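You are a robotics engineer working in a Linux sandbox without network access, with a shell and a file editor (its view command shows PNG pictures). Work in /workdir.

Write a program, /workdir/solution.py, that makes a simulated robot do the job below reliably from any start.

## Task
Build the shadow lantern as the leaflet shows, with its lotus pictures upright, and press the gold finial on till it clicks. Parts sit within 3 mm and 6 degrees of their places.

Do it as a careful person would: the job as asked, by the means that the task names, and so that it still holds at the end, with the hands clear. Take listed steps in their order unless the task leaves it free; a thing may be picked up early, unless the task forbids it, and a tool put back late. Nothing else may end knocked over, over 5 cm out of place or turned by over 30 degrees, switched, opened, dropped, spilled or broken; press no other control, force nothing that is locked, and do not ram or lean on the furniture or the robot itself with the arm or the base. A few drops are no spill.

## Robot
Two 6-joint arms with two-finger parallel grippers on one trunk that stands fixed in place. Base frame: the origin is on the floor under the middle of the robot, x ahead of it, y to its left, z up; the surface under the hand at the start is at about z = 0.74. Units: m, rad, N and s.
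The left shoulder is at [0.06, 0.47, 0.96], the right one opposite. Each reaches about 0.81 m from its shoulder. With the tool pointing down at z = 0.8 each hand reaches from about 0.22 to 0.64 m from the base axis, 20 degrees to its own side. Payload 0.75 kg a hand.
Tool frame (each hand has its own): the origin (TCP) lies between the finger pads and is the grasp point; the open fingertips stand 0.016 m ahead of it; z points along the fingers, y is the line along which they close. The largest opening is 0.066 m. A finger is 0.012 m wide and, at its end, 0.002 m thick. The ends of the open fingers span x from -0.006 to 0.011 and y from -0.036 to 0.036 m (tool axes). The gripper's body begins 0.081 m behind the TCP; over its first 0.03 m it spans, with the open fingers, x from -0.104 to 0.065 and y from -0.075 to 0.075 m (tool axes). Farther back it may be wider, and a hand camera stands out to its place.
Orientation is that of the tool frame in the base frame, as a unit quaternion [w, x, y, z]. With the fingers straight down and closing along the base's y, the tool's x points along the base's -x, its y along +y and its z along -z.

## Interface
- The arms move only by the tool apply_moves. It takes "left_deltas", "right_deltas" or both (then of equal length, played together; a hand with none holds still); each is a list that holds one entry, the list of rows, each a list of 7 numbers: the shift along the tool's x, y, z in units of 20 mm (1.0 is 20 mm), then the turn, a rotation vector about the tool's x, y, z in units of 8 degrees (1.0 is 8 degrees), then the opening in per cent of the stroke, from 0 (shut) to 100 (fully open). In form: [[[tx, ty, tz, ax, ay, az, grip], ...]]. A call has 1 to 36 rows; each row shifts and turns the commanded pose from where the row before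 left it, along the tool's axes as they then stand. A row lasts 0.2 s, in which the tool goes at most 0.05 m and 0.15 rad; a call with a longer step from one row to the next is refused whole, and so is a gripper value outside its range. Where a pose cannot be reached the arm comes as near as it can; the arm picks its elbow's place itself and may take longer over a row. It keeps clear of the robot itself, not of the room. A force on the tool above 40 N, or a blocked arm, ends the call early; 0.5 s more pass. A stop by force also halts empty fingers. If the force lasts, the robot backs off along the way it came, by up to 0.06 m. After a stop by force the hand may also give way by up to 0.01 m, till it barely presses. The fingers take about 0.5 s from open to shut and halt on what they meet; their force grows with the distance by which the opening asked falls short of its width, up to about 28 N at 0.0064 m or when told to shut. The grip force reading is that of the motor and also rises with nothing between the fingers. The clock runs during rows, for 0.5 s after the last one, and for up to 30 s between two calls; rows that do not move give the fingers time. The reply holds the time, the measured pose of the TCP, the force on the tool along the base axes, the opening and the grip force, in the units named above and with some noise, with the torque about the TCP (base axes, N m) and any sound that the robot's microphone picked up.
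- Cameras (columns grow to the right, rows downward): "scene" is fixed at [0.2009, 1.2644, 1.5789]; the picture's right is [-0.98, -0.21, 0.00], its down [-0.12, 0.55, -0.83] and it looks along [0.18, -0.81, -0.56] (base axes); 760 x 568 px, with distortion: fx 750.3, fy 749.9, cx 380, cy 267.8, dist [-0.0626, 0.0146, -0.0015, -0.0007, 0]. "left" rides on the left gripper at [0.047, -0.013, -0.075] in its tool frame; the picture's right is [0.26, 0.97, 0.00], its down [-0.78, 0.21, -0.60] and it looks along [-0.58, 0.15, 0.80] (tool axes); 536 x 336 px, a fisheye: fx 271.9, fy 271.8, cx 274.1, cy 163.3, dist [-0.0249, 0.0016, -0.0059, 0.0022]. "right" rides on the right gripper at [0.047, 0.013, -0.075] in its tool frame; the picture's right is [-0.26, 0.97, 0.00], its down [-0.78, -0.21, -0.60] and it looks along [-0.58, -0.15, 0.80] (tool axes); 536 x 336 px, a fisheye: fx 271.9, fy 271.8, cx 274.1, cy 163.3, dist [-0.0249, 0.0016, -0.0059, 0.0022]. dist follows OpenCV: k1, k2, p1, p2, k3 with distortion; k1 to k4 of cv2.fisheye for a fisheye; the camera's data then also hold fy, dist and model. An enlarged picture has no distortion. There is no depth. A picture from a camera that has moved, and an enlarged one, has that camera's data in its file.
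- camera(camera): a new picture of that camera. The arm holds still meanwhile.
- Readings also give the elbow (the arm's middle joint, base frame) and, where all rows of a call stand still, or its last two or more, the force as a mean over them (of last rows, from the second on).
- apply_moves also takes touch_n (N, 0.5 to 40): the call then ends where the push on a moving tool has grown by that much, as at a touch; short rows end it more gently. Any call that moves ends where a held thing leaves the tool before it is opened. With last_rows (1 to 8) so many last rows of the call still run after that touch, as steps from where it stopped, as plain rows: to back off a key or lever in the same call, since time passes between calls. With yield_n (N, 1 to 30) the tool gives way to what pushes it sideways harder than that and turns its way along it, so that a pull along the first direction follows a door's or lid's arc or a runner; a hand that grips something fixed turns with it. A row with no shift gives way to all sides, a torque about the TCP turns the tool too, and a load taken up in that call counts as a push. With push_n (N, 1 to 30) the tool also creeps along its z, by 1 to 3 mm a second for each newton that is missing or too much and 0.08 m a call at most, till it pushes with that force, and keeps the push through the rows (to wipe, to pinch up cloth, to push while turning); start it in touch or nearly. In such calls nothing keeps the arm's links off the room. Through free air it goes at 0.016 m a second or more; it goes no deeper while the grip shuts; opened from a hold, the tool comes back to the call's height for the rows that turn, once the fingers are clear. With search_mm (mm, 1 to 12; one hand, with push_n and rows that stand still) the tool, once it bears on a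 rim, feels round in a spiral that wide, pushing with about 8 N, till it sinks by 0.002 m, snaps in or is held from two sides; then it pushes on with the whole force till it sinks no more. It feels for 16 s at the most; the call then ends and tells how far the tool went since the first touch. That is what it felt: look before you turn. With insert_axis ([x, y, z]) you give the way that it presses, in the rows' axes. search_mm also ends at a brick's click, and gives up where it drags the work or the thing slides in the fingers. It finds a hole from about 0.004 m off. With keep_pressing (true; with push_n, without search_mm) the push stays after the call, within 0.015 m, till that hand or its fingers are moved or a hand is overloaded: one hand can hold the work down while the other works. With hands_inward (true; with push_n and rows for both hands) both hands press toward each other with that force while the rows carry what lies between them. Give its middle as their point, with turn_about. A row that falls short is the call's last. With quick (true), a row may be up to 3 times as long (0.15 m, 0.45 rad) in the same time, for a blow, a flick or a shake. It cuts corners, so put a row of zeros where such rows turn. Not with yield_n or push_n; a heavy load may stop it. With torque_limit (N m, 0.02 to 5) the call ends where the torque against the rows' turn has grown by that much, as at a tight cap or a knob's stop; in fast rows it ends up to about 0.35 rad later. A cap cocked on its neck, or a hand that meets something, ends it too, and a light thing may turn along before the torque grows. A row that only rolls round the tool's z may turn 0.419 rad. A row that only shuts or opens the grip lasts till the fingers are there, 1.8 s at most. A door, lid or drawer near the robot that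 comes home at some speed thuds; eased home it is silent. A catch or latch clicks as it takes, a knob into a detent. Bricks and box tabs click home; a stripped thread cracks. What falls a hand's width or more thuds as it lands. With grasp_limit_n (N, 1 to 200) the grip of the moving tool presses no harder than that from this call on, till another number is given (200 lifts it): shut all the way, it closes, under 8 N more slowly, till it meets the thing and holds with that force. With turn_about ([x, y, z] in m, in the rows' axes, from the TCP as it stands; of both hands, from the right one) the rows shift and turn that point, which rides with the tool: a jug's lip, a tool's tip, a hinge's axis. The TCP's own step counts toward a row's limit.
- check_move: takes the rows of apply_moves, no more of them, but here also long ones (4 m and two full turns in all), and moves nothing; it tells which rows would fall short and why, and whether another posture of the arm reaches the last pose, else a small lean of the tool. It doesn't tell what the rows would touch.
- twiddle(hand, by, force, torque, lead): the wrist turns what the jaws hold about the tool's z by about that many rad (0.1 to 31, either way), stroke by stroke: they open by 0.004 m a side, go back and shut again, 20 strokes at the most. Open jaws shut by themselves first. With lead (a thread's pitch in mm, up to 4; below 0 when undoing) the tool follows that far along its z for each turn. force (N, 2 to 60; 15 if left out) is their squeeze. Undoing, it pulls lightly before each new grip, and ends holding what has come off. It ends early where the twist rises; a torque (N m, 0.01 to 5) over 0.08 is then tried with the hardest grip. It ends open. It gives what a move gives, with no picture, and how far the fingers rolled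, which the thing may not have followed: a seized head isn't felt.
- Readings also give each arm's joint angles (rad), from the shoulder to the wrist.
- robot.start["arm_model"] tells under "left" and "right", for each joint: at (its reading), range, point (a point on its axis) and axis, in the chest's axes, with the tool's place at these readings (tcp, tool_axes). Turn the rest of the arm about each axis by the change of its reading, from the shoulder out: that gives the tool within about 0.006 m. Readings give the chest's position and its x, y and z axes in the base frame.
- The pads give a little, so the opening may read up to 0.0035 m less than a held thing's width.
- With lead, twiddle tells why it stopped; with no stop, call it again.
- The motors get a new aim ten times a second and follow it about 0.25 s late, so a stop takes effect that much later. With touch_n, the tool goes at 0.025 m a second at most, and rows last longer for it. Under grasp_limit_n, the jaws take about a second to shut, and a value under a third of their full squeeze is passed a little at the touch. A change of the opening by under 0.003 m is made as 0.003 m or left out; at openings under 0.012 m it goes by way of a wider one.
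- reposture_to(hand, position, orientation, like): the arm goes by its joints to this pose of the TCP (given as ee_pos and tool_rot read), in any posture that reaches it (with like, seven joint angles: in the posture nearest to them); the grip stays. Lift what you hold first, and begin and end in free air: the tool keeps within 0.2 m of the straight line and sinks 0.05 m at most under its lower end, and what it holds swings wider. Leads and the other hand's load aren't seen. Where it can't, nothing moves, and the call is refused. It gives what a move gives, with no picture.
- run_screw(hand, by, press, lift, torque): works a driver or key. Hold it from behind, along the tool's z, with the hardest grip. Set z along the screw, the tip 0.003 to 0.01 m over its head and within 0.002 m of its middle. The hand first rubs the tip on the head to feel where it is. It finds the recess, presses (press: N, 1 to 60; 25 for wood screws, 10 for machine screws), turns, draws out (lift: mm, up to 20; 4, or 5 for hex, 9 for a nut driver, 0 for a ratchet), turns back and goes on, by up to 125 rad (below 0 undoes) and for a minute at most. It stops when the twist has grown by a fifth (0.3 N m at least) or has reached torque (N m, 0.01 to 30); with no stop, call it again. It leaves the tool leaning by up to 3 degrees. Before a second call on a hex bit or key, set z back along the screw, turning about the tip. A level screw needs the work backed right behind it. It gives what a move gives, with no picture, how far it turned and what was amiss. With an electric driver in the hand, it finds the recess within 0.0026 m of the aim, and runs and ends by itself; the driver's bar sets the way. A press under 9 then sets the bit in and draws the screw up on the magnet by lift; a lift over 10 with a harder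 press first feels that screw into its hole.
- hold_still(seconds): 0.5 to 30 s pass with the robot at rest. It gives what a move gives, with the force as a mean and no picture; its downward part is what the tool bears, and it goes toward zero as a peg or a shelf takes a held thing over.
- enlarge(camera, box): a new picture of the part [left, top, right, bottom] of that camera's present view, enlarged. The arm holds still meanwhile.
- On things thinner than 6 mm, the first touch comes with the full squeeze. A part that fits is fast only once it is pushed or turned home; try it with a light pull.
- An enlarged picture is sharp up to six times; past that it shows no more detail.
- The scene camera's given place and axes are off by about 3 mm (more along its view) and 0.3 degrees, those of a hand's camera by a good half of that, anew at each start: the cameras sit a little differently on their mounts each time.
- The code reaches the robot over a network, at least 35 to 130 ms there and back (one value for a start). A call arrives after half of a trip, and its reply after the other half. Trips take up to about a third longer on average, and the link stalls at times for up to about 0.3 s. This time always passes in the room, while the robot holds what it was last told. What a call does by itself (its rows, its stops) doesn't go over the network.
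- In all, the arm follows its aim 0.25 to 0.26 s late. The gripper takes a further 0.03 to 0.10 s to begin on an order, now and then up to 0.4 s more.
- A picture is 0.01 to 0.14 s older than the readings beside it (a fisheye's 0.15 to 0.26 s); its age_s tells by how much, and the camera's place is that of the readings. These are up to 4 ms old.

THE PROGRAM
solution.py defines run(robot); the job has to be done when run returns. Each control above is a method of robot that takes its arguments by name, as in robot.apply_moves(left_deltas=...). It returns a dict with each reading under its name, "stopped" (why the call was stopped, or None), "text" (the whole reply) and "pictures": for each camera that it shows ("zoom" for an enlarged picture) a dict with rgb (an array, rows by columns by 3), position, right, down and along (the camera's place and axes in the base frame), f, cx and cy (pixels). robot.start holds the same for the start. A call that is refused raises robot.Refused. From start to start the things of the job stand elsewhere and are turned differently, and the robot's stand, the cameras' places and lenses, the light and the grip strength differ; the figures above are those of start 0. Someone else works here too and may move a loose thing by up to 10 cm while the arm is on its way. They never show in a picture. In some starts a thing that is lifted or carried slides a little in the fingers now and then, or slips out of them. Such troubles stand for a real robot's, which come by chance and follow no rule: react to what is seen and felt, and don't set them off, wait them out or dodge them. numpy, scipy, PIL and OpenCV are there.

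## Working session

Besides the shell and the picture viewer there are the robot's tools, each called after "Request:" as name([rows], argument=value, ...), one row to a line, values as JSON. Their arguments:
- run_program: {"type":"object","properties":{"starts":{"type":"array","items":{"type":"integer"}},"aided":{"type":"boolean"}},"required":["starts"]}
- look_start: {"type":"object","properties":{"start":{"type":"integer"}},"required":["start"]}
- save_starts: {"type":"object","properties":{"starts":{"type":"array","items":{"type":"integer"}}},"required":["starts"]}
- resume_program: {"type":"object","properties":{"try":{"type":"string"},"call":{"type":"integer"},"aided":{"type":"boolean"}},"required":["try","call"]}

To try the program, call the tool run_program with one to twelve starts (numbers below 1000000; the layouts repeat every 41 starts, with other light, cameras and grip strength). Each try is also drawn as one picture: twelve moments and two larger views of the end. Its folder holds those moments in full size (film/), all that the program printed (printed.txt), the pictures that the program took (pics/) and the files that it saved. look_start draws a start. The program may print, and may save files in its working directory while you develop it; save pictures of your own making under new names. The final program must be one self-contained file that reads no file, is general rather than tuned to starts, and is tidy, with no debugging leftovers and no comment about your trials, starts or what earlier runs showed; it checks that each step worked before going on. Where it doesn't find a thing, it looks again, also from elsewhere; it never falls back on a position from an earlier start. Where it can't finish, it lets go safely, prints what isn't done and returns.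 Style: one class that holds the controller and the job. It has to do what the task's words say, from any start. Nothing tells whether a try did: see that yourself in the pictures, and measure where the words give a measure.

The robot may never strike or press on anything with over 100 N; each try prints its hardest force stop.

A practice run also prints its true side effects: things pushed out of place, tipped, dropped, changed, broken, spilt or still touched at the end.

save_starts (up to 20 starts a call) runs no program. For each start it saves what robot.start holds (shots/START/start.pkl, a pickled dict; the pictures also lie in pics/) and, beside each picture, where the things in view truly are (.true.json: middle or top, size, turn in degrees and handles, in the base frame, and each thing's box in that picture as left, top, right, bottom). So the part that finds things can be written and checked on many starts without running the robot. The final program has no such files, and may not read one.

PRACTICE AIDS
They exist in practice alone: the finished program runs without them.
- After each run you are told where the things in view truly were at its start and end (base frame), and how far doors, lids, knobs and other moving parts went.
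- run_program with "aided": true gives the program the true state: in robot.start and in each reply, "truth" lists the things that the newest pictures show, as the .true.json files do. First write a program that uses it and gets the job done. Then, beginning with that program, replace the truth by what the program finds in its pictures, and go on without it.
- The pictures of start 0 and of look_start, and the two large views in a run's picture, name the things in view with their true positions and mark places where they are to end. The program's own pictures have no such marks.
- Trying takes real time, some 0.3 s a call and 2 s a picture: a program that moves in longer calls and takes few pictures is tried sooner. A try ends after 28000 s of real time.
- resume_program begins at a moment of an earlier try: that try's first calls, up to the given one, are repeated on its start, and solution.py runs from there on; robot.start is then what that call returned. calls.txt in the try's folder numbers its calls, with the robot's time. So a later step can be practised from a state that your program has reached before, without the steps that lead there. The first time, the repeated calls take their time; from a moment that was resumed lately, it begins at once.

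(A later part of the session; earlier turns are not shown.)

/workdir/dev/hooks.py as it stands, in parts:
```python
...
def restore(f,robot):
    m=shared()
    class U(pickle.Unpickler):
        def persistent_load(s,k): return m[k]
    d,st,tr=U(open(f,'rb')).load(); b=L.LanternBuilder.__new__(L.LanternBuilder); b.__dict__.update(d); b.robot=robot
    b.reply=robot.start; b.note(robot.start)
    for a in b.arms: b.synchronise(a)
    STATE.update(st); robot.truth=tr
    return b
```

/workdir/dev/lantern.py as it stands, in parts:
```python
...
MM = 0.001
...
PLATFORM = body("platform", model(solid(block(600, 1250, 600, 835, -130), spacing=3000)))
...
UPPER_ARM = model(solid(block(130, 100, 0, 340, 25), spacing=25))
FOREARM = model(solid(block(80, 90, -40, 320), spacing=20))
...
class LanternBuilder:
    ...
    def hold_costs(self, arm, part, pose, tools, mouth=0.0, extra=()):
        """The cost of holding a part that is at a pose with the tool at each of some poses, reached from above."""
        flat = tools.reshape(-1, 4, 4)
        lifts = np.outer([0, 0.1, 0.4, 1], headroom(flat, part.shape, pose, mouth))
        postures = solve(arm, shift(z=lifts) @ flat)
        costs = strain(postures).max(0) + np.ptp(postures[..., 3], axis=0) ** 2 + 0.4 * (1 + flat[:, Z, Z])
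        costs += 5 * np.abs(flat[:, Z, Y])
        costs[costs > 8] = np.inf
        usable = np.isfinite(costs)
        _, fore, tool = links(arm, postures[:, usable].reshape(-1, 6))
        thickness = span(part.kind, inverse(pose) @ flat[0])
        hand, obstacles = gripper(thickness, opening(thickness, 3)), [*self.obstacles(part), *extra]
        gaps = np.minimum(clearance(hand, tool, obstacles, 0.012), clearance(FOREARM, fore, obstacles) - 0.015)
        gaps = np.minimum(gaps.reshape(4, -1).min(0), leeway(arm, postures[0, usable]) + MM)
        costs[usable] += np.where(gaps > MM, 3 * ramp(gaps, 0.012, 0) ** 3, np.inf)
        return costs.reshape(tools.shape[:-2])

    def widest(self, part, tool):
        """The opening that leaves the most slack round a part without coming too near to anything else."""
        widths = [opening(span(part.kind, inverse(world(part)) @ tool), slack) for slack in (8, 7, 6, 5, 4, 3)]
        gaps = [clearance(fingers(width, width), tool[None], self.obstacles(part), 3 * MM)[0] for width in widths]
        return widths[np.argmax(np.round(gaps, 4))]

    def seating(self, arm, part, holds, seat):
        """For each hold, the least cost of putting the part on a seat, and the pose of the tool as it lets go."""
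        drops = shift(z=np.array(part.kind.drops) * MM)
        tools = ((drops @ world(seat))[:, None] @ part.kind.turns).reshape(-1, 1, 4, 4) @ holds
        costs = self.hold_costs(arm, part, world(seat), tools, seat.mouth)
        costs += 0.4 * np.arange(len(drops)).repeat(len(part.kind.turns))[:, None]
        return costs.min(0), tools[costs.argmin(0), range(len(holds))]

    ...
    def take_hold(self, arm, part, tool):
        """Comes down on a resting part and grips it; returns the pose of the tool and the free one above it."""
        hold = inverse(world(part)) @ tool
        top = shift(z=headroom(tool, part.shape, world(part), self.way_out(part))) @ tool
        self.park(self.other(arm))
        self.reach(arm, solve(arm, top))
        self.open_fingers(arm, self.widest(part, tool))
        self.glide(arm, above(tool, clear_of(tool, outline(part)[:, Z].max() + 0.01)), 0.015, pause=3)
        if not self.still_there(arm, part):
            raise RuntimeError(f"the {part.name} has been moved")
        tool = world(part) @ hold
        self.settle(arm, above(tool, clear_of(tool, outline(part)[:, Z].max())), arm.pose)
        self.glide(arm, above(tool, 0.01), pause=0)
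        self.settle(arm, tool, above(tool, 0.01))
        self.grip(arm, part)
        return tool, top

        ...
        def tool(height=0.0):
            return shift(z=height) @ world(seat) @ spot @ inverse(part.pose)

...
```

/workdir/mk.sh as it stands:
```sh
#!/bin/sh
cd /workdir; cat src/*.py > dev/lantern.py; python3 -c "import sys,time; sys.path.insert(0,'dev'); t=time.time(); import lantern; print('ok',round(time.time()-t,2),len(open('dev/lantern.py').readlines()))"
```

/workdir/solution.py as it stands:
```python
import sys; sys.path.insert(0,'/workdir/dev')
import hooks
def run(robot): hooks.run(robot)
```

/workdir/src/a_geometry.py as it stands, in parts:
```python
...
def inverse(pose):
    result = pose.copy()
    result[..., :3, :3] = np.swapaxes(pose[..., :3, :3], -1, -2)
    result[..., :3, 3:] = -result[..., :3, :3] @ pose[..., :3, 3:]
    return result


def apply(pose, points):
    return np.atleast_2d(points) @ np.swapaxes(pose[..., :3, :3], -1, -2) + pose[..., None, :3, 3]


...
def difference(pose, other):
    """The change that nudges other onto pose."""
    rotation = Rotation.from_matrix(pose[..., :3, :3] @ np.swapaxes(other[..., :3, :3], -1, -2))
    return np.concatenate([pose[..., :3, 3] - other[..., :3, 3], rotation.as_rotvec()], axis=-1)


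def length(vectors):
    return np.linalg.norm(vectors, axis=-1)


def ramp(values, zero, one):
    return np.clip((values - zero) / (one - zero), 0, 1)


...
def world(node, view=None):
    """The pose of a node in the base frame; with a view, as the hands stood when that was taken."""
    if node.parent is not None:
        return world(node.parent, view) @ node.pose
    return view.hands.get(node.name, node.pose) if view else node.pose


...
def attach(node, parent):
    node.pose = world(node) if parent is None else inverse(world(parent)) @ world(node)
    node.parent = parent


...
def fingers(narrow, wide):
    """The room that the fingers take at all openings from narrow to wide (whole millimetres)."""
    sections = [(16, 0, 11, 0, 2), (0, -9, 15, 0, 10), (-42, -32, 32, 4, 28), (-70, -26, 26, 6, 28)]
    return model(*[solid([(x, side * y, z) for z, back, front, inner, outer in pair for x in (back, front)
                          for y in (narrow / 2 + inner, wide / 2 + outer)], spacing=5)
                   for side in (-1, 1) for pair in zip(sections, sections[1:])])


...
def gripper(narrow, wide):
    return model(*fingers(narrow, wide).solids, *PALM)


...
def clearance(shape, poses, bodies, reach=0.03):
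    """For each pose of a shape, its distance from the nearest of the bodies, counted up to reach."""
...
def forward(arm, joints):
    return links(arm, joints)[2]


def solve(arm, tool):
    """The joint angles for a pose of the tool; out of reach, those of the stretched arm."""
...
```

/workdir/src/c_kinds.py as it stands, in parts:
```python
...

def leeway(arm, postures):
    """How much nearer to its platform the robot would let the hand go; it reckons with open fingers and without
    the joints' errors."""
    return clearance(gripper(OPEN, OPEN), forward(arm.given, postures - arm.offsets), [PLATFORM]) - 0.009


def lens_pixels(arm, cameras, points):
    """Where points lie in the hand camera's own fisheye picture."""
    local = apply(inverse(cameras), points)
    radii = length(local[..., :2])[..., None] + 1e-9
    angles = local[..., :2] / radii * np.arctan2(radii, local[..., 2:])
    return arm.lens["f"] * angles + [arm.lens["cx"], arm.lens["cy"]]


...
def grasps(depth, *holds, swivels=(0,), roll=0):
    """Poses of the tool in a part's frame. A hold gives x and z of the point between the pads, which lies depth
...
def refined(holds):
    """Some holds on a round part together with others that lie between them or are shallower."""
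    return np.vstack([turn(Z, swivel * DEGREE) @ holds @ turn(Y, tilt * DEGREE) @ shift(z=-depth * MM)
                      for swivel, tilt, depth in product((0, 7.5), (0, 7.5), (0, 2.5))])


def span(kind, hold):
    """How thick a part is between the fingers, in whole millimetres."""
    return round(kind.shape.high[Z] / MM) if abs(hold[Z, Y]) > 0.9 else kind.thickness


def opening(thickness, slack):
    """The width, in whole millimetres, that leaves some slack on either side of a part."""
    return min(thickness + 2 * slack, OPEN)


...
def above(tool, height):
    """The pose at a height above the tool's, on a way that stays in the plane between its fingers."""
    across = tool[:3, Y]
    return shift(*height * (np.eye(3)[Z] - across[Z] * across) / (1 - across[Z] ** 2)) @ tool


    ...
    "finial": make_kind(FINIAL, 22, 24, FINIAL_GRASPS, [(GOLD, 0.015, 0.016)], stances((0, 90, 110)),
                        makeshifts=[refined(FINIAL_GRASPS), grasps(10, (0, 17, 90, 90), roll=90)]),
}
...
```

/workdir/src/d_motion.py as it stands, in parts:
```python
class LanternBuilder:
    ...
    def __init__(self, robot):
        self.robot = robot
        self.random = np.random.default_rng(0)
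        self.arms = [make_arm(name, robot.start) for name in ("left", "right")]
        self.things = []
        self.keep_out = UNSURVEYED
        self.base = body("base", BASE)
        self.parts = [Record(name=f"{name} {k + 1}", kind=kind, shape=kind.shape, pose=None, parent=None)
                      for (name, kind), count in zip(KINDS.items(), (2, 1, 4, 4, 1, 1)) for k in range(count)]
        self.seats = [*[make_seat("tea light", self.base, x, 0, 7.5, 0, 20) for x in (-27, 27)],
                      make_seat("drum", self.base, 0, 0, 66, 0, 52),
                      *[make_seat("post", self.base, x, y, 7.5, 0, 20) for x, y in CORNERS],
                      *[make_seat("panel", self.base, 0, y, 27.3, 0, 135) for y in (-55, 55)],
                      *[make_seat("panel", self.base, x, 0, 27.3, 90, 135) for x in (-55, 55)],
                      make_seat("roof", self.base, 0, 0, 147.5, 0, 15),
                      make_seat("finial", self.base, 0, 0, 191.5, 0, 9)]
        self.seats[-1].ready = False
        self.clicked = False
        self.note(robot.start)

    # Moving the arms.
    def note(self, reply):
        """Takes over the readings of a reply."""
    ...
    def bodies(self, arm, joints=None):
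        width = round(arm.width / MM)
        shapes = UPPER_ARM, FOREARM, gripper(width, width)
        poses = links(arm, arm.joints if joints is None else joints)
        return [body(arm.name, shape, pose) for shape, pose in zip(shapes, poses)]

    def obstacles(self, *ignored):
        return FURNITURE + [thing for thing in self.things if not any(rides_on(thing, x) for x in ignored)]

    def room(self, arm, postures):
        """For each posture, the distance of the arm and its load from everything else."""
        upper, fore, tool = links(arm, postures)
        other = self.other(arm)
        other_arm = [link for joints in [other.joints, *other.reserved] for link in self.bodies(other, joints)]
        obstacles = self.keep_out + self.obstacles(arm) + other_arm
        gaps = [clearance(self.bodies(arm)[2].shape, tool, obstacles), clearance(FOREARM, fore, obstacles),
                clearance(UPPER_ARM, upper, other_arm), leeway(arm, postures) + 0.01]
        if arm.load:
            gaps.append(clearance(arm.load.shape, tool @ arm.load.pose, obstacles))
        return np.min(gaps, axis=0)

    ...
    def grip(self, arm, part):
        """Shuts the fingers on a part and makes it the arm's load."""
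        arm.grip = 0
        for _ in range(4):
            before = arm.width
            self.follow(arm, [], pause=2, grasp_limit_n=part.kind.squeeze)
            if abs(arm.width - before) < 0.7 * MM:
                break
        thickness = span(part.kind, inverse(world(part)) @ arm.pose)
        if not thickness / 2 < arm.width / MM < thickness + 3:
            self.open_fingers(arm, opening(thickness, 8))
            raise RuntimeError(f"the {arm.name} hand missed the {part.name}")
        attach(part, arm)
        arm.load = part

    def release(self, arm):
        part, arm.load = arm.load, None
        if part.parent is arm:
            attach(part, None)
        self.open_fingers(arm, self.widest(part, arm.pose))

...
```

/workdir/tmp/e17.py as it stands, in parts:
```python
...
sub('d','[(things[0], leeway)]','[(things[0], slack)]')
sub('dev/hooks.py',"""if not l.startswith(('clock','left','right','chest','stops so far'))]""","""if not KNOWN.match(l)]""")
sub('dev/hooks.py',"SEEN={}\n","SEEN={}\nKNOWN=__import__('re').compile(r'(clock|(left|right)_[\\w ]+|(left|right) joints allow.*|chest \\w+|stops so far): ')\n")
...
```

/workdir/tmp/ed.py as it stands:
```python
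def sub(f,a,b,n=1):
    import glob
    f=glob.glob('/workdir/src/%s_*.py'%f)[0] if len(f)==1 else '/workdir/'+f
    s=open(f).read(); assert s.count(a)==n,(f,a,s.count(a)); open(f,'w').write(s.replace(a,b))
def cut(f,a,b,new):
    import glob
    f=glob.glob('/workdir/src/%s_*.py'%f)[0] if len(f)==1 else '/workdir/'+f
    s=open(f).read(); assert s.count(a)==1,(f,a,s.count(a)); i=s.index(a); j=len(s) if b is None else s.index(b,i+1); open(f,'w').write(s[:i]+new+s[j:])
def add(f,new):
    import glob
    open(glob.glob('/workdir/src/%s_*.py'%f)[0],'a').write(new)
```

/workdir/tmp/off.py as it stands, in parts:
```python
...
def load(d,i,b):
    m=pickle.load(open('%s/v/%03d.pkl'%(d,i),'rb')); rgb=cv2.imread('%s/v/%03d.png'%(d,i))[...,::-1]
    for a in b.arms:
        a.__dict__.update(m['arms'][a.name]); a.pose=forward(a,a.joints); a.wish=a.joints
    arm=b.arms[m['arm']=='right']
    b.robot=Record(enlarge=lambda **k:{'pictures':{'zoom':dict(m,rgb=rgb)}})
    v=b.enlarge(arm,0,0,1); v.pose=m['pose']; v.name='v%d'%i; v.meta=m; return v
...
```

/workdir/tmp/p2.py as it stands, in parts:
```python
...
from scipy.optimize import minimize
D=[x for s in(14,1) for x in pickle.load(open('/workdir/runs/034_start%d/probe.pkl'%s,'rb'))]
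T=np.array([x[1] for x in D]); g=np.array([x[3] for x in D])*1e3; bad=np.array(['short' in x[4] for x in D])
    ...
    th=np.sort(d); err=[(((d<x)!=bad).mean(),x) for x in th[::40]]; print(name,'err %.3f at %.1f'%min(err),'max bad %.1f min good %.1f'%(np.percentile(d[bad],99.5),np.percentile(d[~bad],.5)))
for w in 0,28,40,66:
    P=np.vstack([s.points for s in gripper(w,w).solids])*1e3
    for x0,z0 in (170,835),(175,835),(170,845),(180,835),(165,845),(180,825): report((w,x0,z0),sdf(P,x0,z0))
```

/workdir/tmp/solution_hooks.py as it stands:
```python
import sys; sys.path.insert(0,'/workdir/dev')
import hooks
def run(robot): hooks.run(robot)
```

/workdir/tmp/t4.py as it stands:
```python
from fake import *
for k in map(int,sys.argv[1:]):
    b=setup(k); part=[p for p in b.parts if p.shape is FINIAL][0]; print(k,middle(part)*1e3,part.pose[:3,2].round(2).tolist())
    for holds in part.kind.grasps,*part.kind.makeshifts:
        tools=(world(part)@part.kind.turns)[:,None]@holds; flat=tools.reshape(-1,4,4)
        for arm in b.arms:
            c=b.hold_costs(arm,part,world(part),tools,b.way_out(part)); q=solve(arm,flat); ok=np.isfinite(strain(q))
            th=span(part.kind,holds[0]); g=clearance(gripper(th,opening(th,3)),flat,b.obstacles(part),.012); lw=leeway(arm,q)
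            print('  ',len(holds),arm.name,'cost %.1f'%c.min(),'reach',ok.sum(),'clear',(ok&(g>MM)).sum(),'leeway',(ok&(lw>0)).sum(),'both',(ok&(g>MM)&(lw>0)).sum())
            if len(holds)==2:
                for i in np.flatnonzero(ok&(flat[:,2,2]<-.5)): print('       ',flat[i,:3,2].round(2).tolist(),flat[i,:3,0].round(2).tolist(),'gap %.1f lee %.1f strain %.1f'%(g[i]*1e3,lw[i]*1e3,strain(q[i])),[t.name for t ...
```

Request:
run_program(starts=[14], aided=true)

```text
start 14: the program ran to its end; ended at 141 s after 1184 calls; force stops 0; side effects: none; picture: runs/036_start14/film.png
truly, at the start (base frame, m): lantern base middle [0.408, 0.057, 0.799], turned -88.0 degrees; lantern post middle [0.444, 0.391, 0.827], turned -93.0 degrees; lantern post middle [0.441, 0.331, 0.827], turned -93.0 degrees; lantern post middle [0.438, 0.271, 0.827], turned -93.0 degrees; lantern post middle [0.436, 0.211, 0.827], turned -93.0 degrees; lantern roof middle [0.294, 0.446, 0.776], turned -41.0 degrees; lotus panel middle [0.394, -0.173, 0.809], turned -96.0 degrees; lotus panel middle [0.379, -0.304, 0.809], turned -96.0 degrees; lotus panel middle [0.464, -0.18, 0.809], turned -96.0 degrees; lotus panel middle [0.449, -0.312, 0.809], turned -96.0 degrees; battery tea light middle [0.221, 0.026, 0.764], turned -30.0 degrees; battery tea light middle [0.223, -0.37, 0.764], turned -20.0 degrees; shadow drum middle [0.22, -0.141, 0.778], turned -25.0 degrees; lantern finial middle [0.202, -0.055, 0.751], turned -149.0 degrees; lantern post board middle [0.335, 0.306, 0.753], turned -93.0 degrees; lantern panel board middle [0.344, -0.233, 0.753], turned -96.0 degrees
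truly, at the end (base frame, m): lantern base middle [0.408, 0.057, 0.799], turned -88.0 degrees; lantern post middle [0.444, 0.391, 0.827], turned -93.0 degrees; lantern post middle [0.441, 0.331, 0.827], turned -93.0 degrees; lantern post middle [0.438, 0.271, 0.827], turned -93.0 degrees; lantern post middle [0.436, 0.211, 0.827], turned -93.0 degrees; lantern roof middle [0.294, 0.446, 0.776], turned -41.0 degrees; lotus panel middle [0.394, -0.173, 0.809], turned -96.0 degrees; lotus panel middle [0.379, -0.304, 0.809], turned -96.0 degrees; lotus panel middle [0.464, -0.18, 0.809], turned -96.0 degrees; lotus panel middle [0.449, -0.312, 0.809], turned -96.0 degrees; battery tea light middle [0.221, 0.026, 0.764], turned -30.0 degrees; battery tea light middle [0.223, -0.37, 0.764], turned -20.0 degrees; shadow drum middle [0.22, -0.141, 0.778], turned -25.0 degrees; lantern finial middle [0.202, -0.055, 0.751], turned -149.0 degrees; lantern post board middle [0.335, 0.306, 0.753], turned -93.0 degrees
```

```bash
cd /workdir; cp tmp/solution_hooks.py solution.py; cd tmp; sed "s#for s in(14,1)#for s in(14,)#; s#runs/034_#runs/036_#; s/for w in 0,28,40,66/print(len(T),bad.mean())\nfor w in 20,40,66/; s/,(170,845),(180,835),(165,845),(180,825)/,(175,825),(180,825)/" p2.py > p3.py; python3 p3.py
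```

```text
1178 0.42699490662139217
(20, 170, 835) err 0.098 at 1.0 max bad 9.7 min good -8.9
(20, 175, 835) err 0.089 at -4.0 max bad 4.7 min good -11.0
(20, 175, 825) err 0.064 at -1.2 max bad 7.1 min good -8.7
(20, 180, 825) err 0.059 at -3.9 max bad 4.1 min good -9.3
(40, 170, 835) err 0.091 at -3.9 max bad 6.5 min good -8.9
(40, 175, 835) err 0.074 at -7.4 max bad 1.5 min good -11.2
(40, 175, 825) err 0.065 at -3.9 max bad 5.3 min good -10.9
(40, 180, 825) err 0.069 at -7.8 max bad 2.5 min good -15.4
(66, 170, 835) err 0.113 at -9.1 max bad 4.9 min good -16.7
(66, 175, 835) err 0.110 at -11.1 max bad 0.4 min good -21.2
(66, 175, 825) err 0.104 at -9.0 max bad 3.3 min good -20.2
(66, 180, 825) err 0.113 at -12.7 max bad 0.7 min good -24.4
```

```bash
cd /workdir/tmp; cat > p4.py <<'E'
from off import *
sets=[]
for f,w in (('034_start14',66),('034_start1',66),('036_start14',20)):
    D=pickle.load(open('/workdir/runs/%s/probe.pkl'%f,'rb')); D=[x for x in D if x[3]<.035]
    T=np.array([x[1] for x in D]); bad=np.array(['short' in x[4] for x in D])
    parts=gripper(w,w).solids
    sets.append(([apply(T,s.points)[...,[0,2]]*1e3 for s in parts],bad))
bad=np.concatenate([b for _,b in sets])
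def sd(P,x0,z0):
    a,b=P[...,0]-x0,P[...,1]-z0
    return np.maximum(a,b).min(1)
def per(x0,z0): return np.vstack([np.array([sd(P,x0,z0) for P in Ps]).T for Ps,_ in sets])
for x0 in 170,175,180:
  for z0 in 820,825,830,835:
    d=per(x0,z0).min(1); th=np.arange(-15,15,.5); err=[(((d<x)!=bad).mean(),x) for x in th]
    print(x0,z0,'err %.3f at %.1f'%min(err),'bad 99.5 %.1f 97 %.1f good 0.5 %.1f'%(np.percentile(d[bad],99.5),np.percentile(d[bad],97),np.percentile(d[~bad],.5)))
d=per(175,825); k=d.argmin(1); dm=d.min(1)
for i in range(d.shape[1]):
    m=k==i
    if (m&bad).sum()>3 and (m&~bad).sum()>3: print('solid',i,m.sum(),'max bad %.1f min good %.1f'%(np.percentile(dm[m&bad],99),np.percentile(dm[m&~bad],1)))
E
python3 p4.py
```

```text
170 820 err 0.063 at 6.0 bad 99.5 17.1 97 9.4 good 0.5 -0.0
170 825 err 0.064 at 3.5 bad 99.5 13.1 97 6.5 good 0.5 -1.9
170 830 err 0.066 at 2.5 bad 99.5 11.5 97 5.2 good 0.5 -3.6
170 835 err 0.081 at 0.5 bad 99.5 10.0 97 4.7 good 0.5 -7.0
175 820 err 0.071 at 2.0 bad 99.5 14.3 97 8.6 good 0.5 -3.9
175 825 err 0.063 at 1.0 bad 99.5 12.1 97 4.4 good 0.5 -5.0
175 830 err 0.064 at -1.5 bad 99.5 8.1 97 1.5 good 0.5 -6.9
175 835 err 0.066 at -2.5 bad 99.5 6.5 97 0.2 good 0.5 -8.6
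180 820 err 0.087 at -1.5 bad 99.5 12.9 97 8.1 good 0.5 -7.8
180 825 err 0.071 at -3.0 bad 99.5 9.3 97 3.6 good 0.5 -8.9
180 830 err 0.063 at -4.0 bad 99.5 7.1 97 -0.6 good 0.5 -10.0
180 835 err 0.064 at -6.5 bad 99.5 3.1 97 -3.5 good 0.5 -11.9
solid 0 711 max bad 13.5 min good 1.7
solid 1 1214 max bad 2.1 min good -2.5
solid 2 85 max bad 1.8 min good 0.8
solid 3 799 max bad 9.7 min good 1.4
solid 4 1272 max bad 3.7 min good -2.2
solid 5 73 max bad 1.3 min good 1.0
solid 6 888 max bad 2.5 min good -8.7
solid 8 389 max bad 4.3 min good -4.2
solid 9 312 max bad 8.4 min good -4.9
```

```bash
cd /workdir/tmp; cat > e19.py <<'E'
from ed import *
cut('c','def leeway(','def lens_pixels(','''def leeway(arm, hand, postures):
    """How much nearer to its platform the robot would let a hand go; it doesn't know of its joints' errors."""
    return clearance(hand, forward(arm.given, postures - arm.offsets), [PLATFORM]) - 5 * MM


''')
sub('d','''        gaps = [clearance(self.bodies(arm)[2].shape, tool, obstacles), clearance(FOREARM, fore, obstacles),
                clearance(UPPER_ARM, upper, other_arm), leeway(arm, postures) + 0.01]''','''        hand = self.bodies(arm)[2].shape
        gaps = [clearance(hand, tool, obstacles), clearance(FOREARM, fore, obstacles),
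                clearance(UPPER_ARM, upper, other_arm), leeway(arm, hand, postures) + 0.01]''')
sub('f','''leeway(arm, postures[0, usable]) + MM)
        costs[usable] += np.where(gaps > MM, 3 * ramp(gaps, 0.012, 0) ** 3, np.inf)
''','''leeway(arm, hand, postures[0, usable]) + 2 * MM)
        costs[usable] += np.where(gaps > MM, 3 * ramp(gaps, 0.012, 0) ** 3, np.inf)
        for attempt in self.attempts:
            costs += 1.5 * ramp(length(difference(flat, attempt) * [10, 10, 10, 1, 1, 1]), 0.6, 0.2)
''')
sub('f','''with the tool at each of some poses, reached from above."""''','''with the tool at each of some poses, reached from above.
        Poses like those of attempts that have just failed cost more."""''')
cut('f','    def widest(','    def seating(','''    def widest(self, arm, part, tool):
        """The opening that leaves the most slack round a part without coming too near to anything else."""
        widths = [opening(span(part.kind, inverse(world(part)) @ tool), slack) for slack in (8, 7, 6, 5, 4, 3)]
        gaps = [min(clearance(fingers(width, width), tool[None], self.obstacles(part), 3 * MM),
                    leeway(arm, fingers(width, width), solve(arm, tool[None]))) for width in widths]
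        return widths[np.argmax(np.round(gaps, 4))]

''')
sub('d','self.widest(part, arm.pose)','self.widest(arm, part, arm.pose)')
sub('g','self.widest(part, tool)','self.widest(arm, part, tool)')
sub('d','''        self.clicked = False
        self.note(robot.start)''','''        self.clicked = False
        self.attempts = []
        self.note(robot.start)''')
sub('g','''        hold = inverse(world(part)) @ tool
        top =''','''        self.attempts.append(tool)
        hold = inverse(world(part)) @ tool
        top =''')
sub('g','''        self.clicked = False
        lift =''','''        self.clicked = False
        self.attempts.append(way.tool)
        lift =''')
sub('d','''        attach(part, arm)
        arm.load = part
''','''        attach(part, arm)
        arm.load, self.attempts = part, []
''')
sub('d','''        part, arm.load = arm.load, None
''','''        part, arm.load, self.attempts = arm.load, None, []
''')
sub('c','grasps(10, (0, 17, 90, 90), roll=90)]','refined(grasps(10, (0, 17, 90, 90), roll=90))]')
sub('dev/hooks.py',"    b.reply=robot.start;","    b.attempts=[]; b.reply=robot.start;")
sub('tmp/t4.py','leeway(arm,q)','leeway(arm,gripper(th,opening(th,3)),q)')
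sub('tmp/t4.py','if len(holds)==2:','if 0:')
E
python3 e19.py; cd ..; ./mk.sh; cd tmp; python3 t4.py 14 3; OMP_NUM_THREADS=1 python3 t2.py 1 3 11 14 19 20 21 23 2>&1 | cut -c1-220
```

```text
ok 0.33 1780
14 [202. -55. 751.] [-0.52, 0.86, 0.0]
   20 left cost inf reach 148 clear 0 leeway 10 both 0
   20 right cost inf reach 114 clear 0 leeway 21 both 0
   160 left cost 4.2 reach 1164 clear 2 leeway 88 both 1
   160 right cost 3.2 reach 893 clear 6 leeway 165 both 3
   16 left cost 1.2 reach 100 clear 10 leeway 36 both 4
   16 right cost 1.1 reach 140 clear 10 leeway 20 both 4
3 [403. 220. 761.] [0.71, -0.71, 0.0]
   20 left cost inf reach 123 clear 0 leeway 123 both 0
   20 right cost inf reach 0 clear 0 leeway 0 both 0
   160 left cost 4.6 reach 986 clear 7 leeway 986 both 7
   160 right cost inf reach 0 clear 0 leeway 0 both 0
   16 left cost 1.6 reach 176 clear 19 leeway 176 both 19
   16 right cost inf reach 0 clear 0 leeway 0 both 0
1 ok 483s cpu8
3 ok 500s cpu9
11 ok 522s cpu12| tea l Rt5.3 Rt7.4 | tea l Rt5.3 R4.3 | finia L5.0 L1.1
14 ok 525s cpu10| finia Rt4.3 Rt3.6 
19 ok 522s cpu12| finia Lt7.1 Lt4.0 
20 ok 510s cpu8| finia Lt5.8 Lt4.6 
21 ok 507s cpu7| finia Lt5.7 Lt4.7 
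23 ok 544s cpu10| tea l Rt6.1 Rt5.0 | finia Lt8.2 Lt5.9 
```

```bash
cd /workdir && ls && wc -l src/*.py dev/lantern.py && cat src/f_plan.py
```

```text
dev
mk.sh
pics
runs
shots
solution.py
src
start0
tmp
   347 src/a_geometry.py
   193 src/b_vision.py
   218 src/c_kinds.py
   338 src/d_motion.py
   190 src/e_survey.py
   156 src/f_plan.py
   338 src/g_job.py
  1780 dev/lantern.py
  3560 total

    # Planning. Costs are infinite where a thing cannot be done.

    def hold_costs(self, arm, part, pose, tools, mouth=0.0, extra=()):
        """The cost of holding a part that is at a pose with the tool at each of some poses, reached from above.
        Poses like those of attempts that have just failed cost more."""
        flat = tools.reshape(-1, 4, 4)
        lifts = np.outer([0, 0.1, 0.4, 1], headroom(flat, part.shape, pose, mouth))
        postures = solve(arm, shift(z=lifts) @ flat)
        costs = strain(postures).max(0) + np.ptp(postures[..., 3], axis=0) ** 2 + 0.4 * (1 + flat[:, Z, Z])
        costs += 5 * np.abs(flat[:, Z, Y])
        costs[costs > 8] = np.inf
        usable = np.isfinite(costs)
        _, fore, tool = links(arm, postures[:, usable].reshape(-1, 6))
        thickness = span(part.kind, inverse(pose) @ flat[0])
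        hand, obstacles = gripper(thickness, opening(thickness, 3)), [*self.obstacles(part), *extra]
        gaps = np.minimum(clearance(hand, tool, obstacles, 0.012), clearance(FOREARM, fore, obstacles) - 0.015)
        gaps = np.minimum(gaps.reshape(4, -1).min(0), leeway(arm, hand, postures[0, usable]) + 2 * MM)
        costs[usable] += np.where(gaps > MM, 3 * ramp(gaps, 0.012, 0) ** 3, np.inf)
        for attempt in self.attempts:
            costs += 1.5 * ramp(length(difference(flat, attempt) * [10, 10, 10, 1, 1, 1]), 0.6, 0.2)
        return costs.reshape(tools.shape[:-2])

    def widest(self, arm, part, tool):
        """The opening that leaves the most slack round a part without coming too near to anything else."""
        widths = [opening(span(part.kind, inverse(world(part)) @ tool), slack) for slack in (8, 7, 6, 5, 4, 3)]
        gaps = [min(clearance(fingers(width, width), tool[None], self.obstacles(part), 3 * MM),
                    leeway(arm, fingers(width, width), solve(arm, tool[None]))) for width in widths]
        return widths[np.argmax(np.round(gaps, 4))]

    def seating(self, arm, part, holds, seat):
        """For each hold, the least cost of putting the part on a seat, and the pose of the tool as it lets go."""
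        drops = shift(z=np.array(part.kind.drops) * MM)
        tools = ((drops @ world(seat))[:, None] @ part.kind.turns).reshape(-1, 1, 4, 4) @ holds
        costs = self.hold_costs(arm, part, world(seat), tools, seat.mouth)
        costs += 0.4 * np.arange(len(drops)).repeat(len(part.kind.turns))[:, None]
        return costs.min(0), tools[costs.argmin(0), range(len(holds))]

    def via_hand(self, giver, part, holds, costs, seat):
        """The best way to pass a part to the other hand in the air."""
        taker, kind = self.other(giver), part.kind
        ends = np.tile(self.seating(taker, part, kind.grasps, seat)[0], len(kind.turns))
        takes = (kind.turns[:, None] @ kind.grasps).reshape(-1, 4, 4)[np.isfinite(ends)]
        backs = shift(z=np.array([0, -0.025, -0.05]))
        approaches = takes @ backs[:, None]
        taking = strain(solve(taker, MEETINGS[:, None, None] @ approaches)).max(1) + ends[np.isfinite(ends)]
        obstacles = LOOSE_THINGS + self.obstacles(part)
        taking[clearance(part.shape, MEETINGS, obstacles) < 0.025] = np.inf
        hand, ways = gripper(kind.thickness, opening(kind.thickness, 8)), []
        for k in [k for k in np.argsort(costs)[:25] if np.isfinite(costs[k]) and len(takes)]:
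            gaps = clearance(hand, approaches.reshape(-1, 4, 4), [body("giver", hand, holds[k])]).reshape(3, -1).min(0)
            giving = strain(solve(giver, MEETINGS[:, None] @ holds[k] @ backs)).max(1)
            totals = costs[k] + giving[:, None] + taking + np.where(gaps > 0.01, -30 * gaps, np.inf)
            ways += [(totals[m].min(), k, m, totals[m].argmin()) for m in np.argsort(totals.min(1))[:10]]
        for cost, k, m, t in [way for way in sorted(ways)[:60] if np.isfinite(way[0])]:
            _, fore, tool = links(giver, solve(giver, MEETINGS[[m]] @ holds[k]))
            _, other_fore, other_tool = links(taker, solve(taker, MEETINGS[[m]] @ takes[t]))
            gaps = [clearance(hand, tool, obstacles + [body("taker", FOREARM, other_fore[0])]),
                    clearance(hand, other_tool, obstacles + [body("giver", FOREARM, fore[0])]),
                    clearance(FOREARM, np.vstack([fore, other_fore]), obstacles)]
            if np.hstack(gaps).min() > 0.025:
                return Record(cost=cost + 2, arm=giver, hold=k, seat=None, tool=tool[0], take=takes[t])
        return Record(cost=np.inf)

    def free_spots(self, part):
        """Poses in which a part can stand or lie on a flat, free piece of the table or of a board."""
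        rotations = stances((0, 90)) if part.shape.radius < 0.03 else stances([0])
        poses = np.array([resting(part.shape, rotation, x, y, self.floor)
                          for x, y in product(np.arange(0.26, 0.56, 0.04), np.arange(-0.3, 0.42, 0.04))
                          if np.ptp(self.floor(around([x, y, 0], part.shape.radius))) == 0
                          for rotation in rotations])
        others = [thing for thing in self.things if thing is not part and thing.shape is not BOARD]
        return poses[clearance(part.shape, poses, others, 0.04) > 0.035]

    def via_table(self, giver, part, holds, costs, seat):
        """The best way to put a part down on the table and take it anew."""
        kind, spots = part.kind, self.free_spots(part)
        later = [] if seat.ready else [body("lantern", LANTERN, self.base.pose)]

        def rough(arm, grasps, costs):
            usable = np.isfinite(costs)
            tools = spots[:, None, None] @ (kind.turns[::2, None] @ grasps[usable])
            slopes = np.where(tools[..., Z, Z] < -0.6, 1 + tools[..., Z, Z], np.inf)
            return (strain(solve(arm, tools)) + slopes + costs[usable]).min((1, 2), initial=np.inf)

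        ends = [self.seating(arm, part, kind.grasps, seat)[0] for arm in self.arms]
        guesses = rough(giver, holds, costs) + np.min([rough(arm, kind.grasps, end) for arm, end in zip(self.arms, ends)], 0)
        guesses += 3 * ramp(clearance(part.shape, spots, later, 0.12), 0.12, 0.05)
        ways = [Record(cost=np.inf)]
        while len(ways) < 9 and np.isfinite(guesses).any():
            spot = spots[guesses.argmin()]
            guesses[(length((spots - spot)[:, :3, 3]) < 0.06) & (length((spots - spot)[:, :3, Z]) < 0.7)] = np.inf
            stand = Record(name="stand", pose=spot, parent=None, mouth=0.0)
            firsts, tools = self.seating(giver, part, holds, stand)
            second = min((self.hold_costs(arm, part, spot, spot @ kind.turns[:, None] @ kind.grasps, 0, later) + end).min()
                         for arm, end in zip(self.arms, ends))
            k = (costs + firsts).argmin()
            ways.append(Record(cost=costs[k] + firsts[k] + second + 2, arm=giver, hold=k, seat=stand, tool=tools[k]))
        return min(ways, key=lambda way: way.cost)

    def plan(self, part, seat, starts):
        """The best way to a seat from some starts, each an arm with holds on the part and their costs."""
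        ways = [Record(cost=np.inf)]
        for arm, holds, costs in starts if seat.ready else ():
            ends, tools = self.seating(arm, part, holds, seat)
            k = (costs + ends).argmin()
            ways.append(Record(cost=costs[k] + ends[k], arm=arm, hold=k, seat=seat, tool=tools[k]))
        if min(way.cost for way in ways) > 4.5:
            relay = self.via_hand if part.kind.slender else self.via_table
            ways += [relay(arm, part, holds, costs, seat) for arm, holds, costs in starts if np.isfinite(costs).any()]
        best = min(ways, key=lambda way: way.cost)
        if not np.isfinite(best.cost):
            raise RuntimeError(f"there is no way to bring the {part.name} to its place")
        return best

    def way_out(self, part):
        """How far a part has to rise to be clear of all that stands close round it."""
        rises = np.arange(0, 0.15, 0.01)
        gaps = clearance(part.shape, shift(z=rises) @ world(part), self.obstacles(part))
        return rises[gaps < 4 * MM].max(initial=0)

    def pick_options(self, part, extra=()):
        """The holds on a resting part, the poses of the tool for them, and what they cost with each arm."""
        options = []
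        for holds in part.kind.grasps, *part.kind.makeshifts:
            tools = (world(part) @ part.kind.turns)[:, None] @ holds
            costs = np.array([self.hold_costs(arm, part, world(part), tools, self.way_out(part), extra)
                              for arm in self.arms])
            options.insert(0, Record(holds=holds, tools=tools, costs=costs))
            if costs.min() < 2.5:
                break
        return min(options, key=lambda option: option.costs.min())

    def plan_pick(self, part, seat):
        """The arm and the pose of its tool with which to pick up a part."""
        options = self.pick_options(part)
        way = self.plan(part, seat, [(arm, options.holds, costs.min(0)) for arm, costs in zip(self.arms, options.costs)])
        return way.arm, options.tools[options.costs[self.arms.index(way.arm), :, way.hold].argmin(), way.hold]

    def will_be_hemmed_in(self, part):
        """Whether the finished lantern would make it much harder to pick up a part."""
        now, later = (self.pick_options(part, extra).costs.min()
                      for extra in ([], [body("lantern", LANTERN, self.base.pose)]))
        return later > max(now + 0.5, 2)

    def is_screened(self, part, board, stretch):
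        """Whether a part is hard to get at, but would be easy if a board were nearer by a stretch that is free."""
        now, before = self.pick_options(part).costs.min(), board.pose
        if now < 2.2 or stretch < 0.015:
            return False
        others = [thing for thing in self.things if not rides_on(thing, board)] + [PLATFORM]
        board.pose = before @ shift(y=-stretch)
        later = self.pick_options(part).costs.min()
        gaps = clearance(BOARD, np.array([before, board.pose]), others, 0.015)
        board.pose = before
        return later < now - 1 and gaps[1] > gaps[0] - 3 * MM
```

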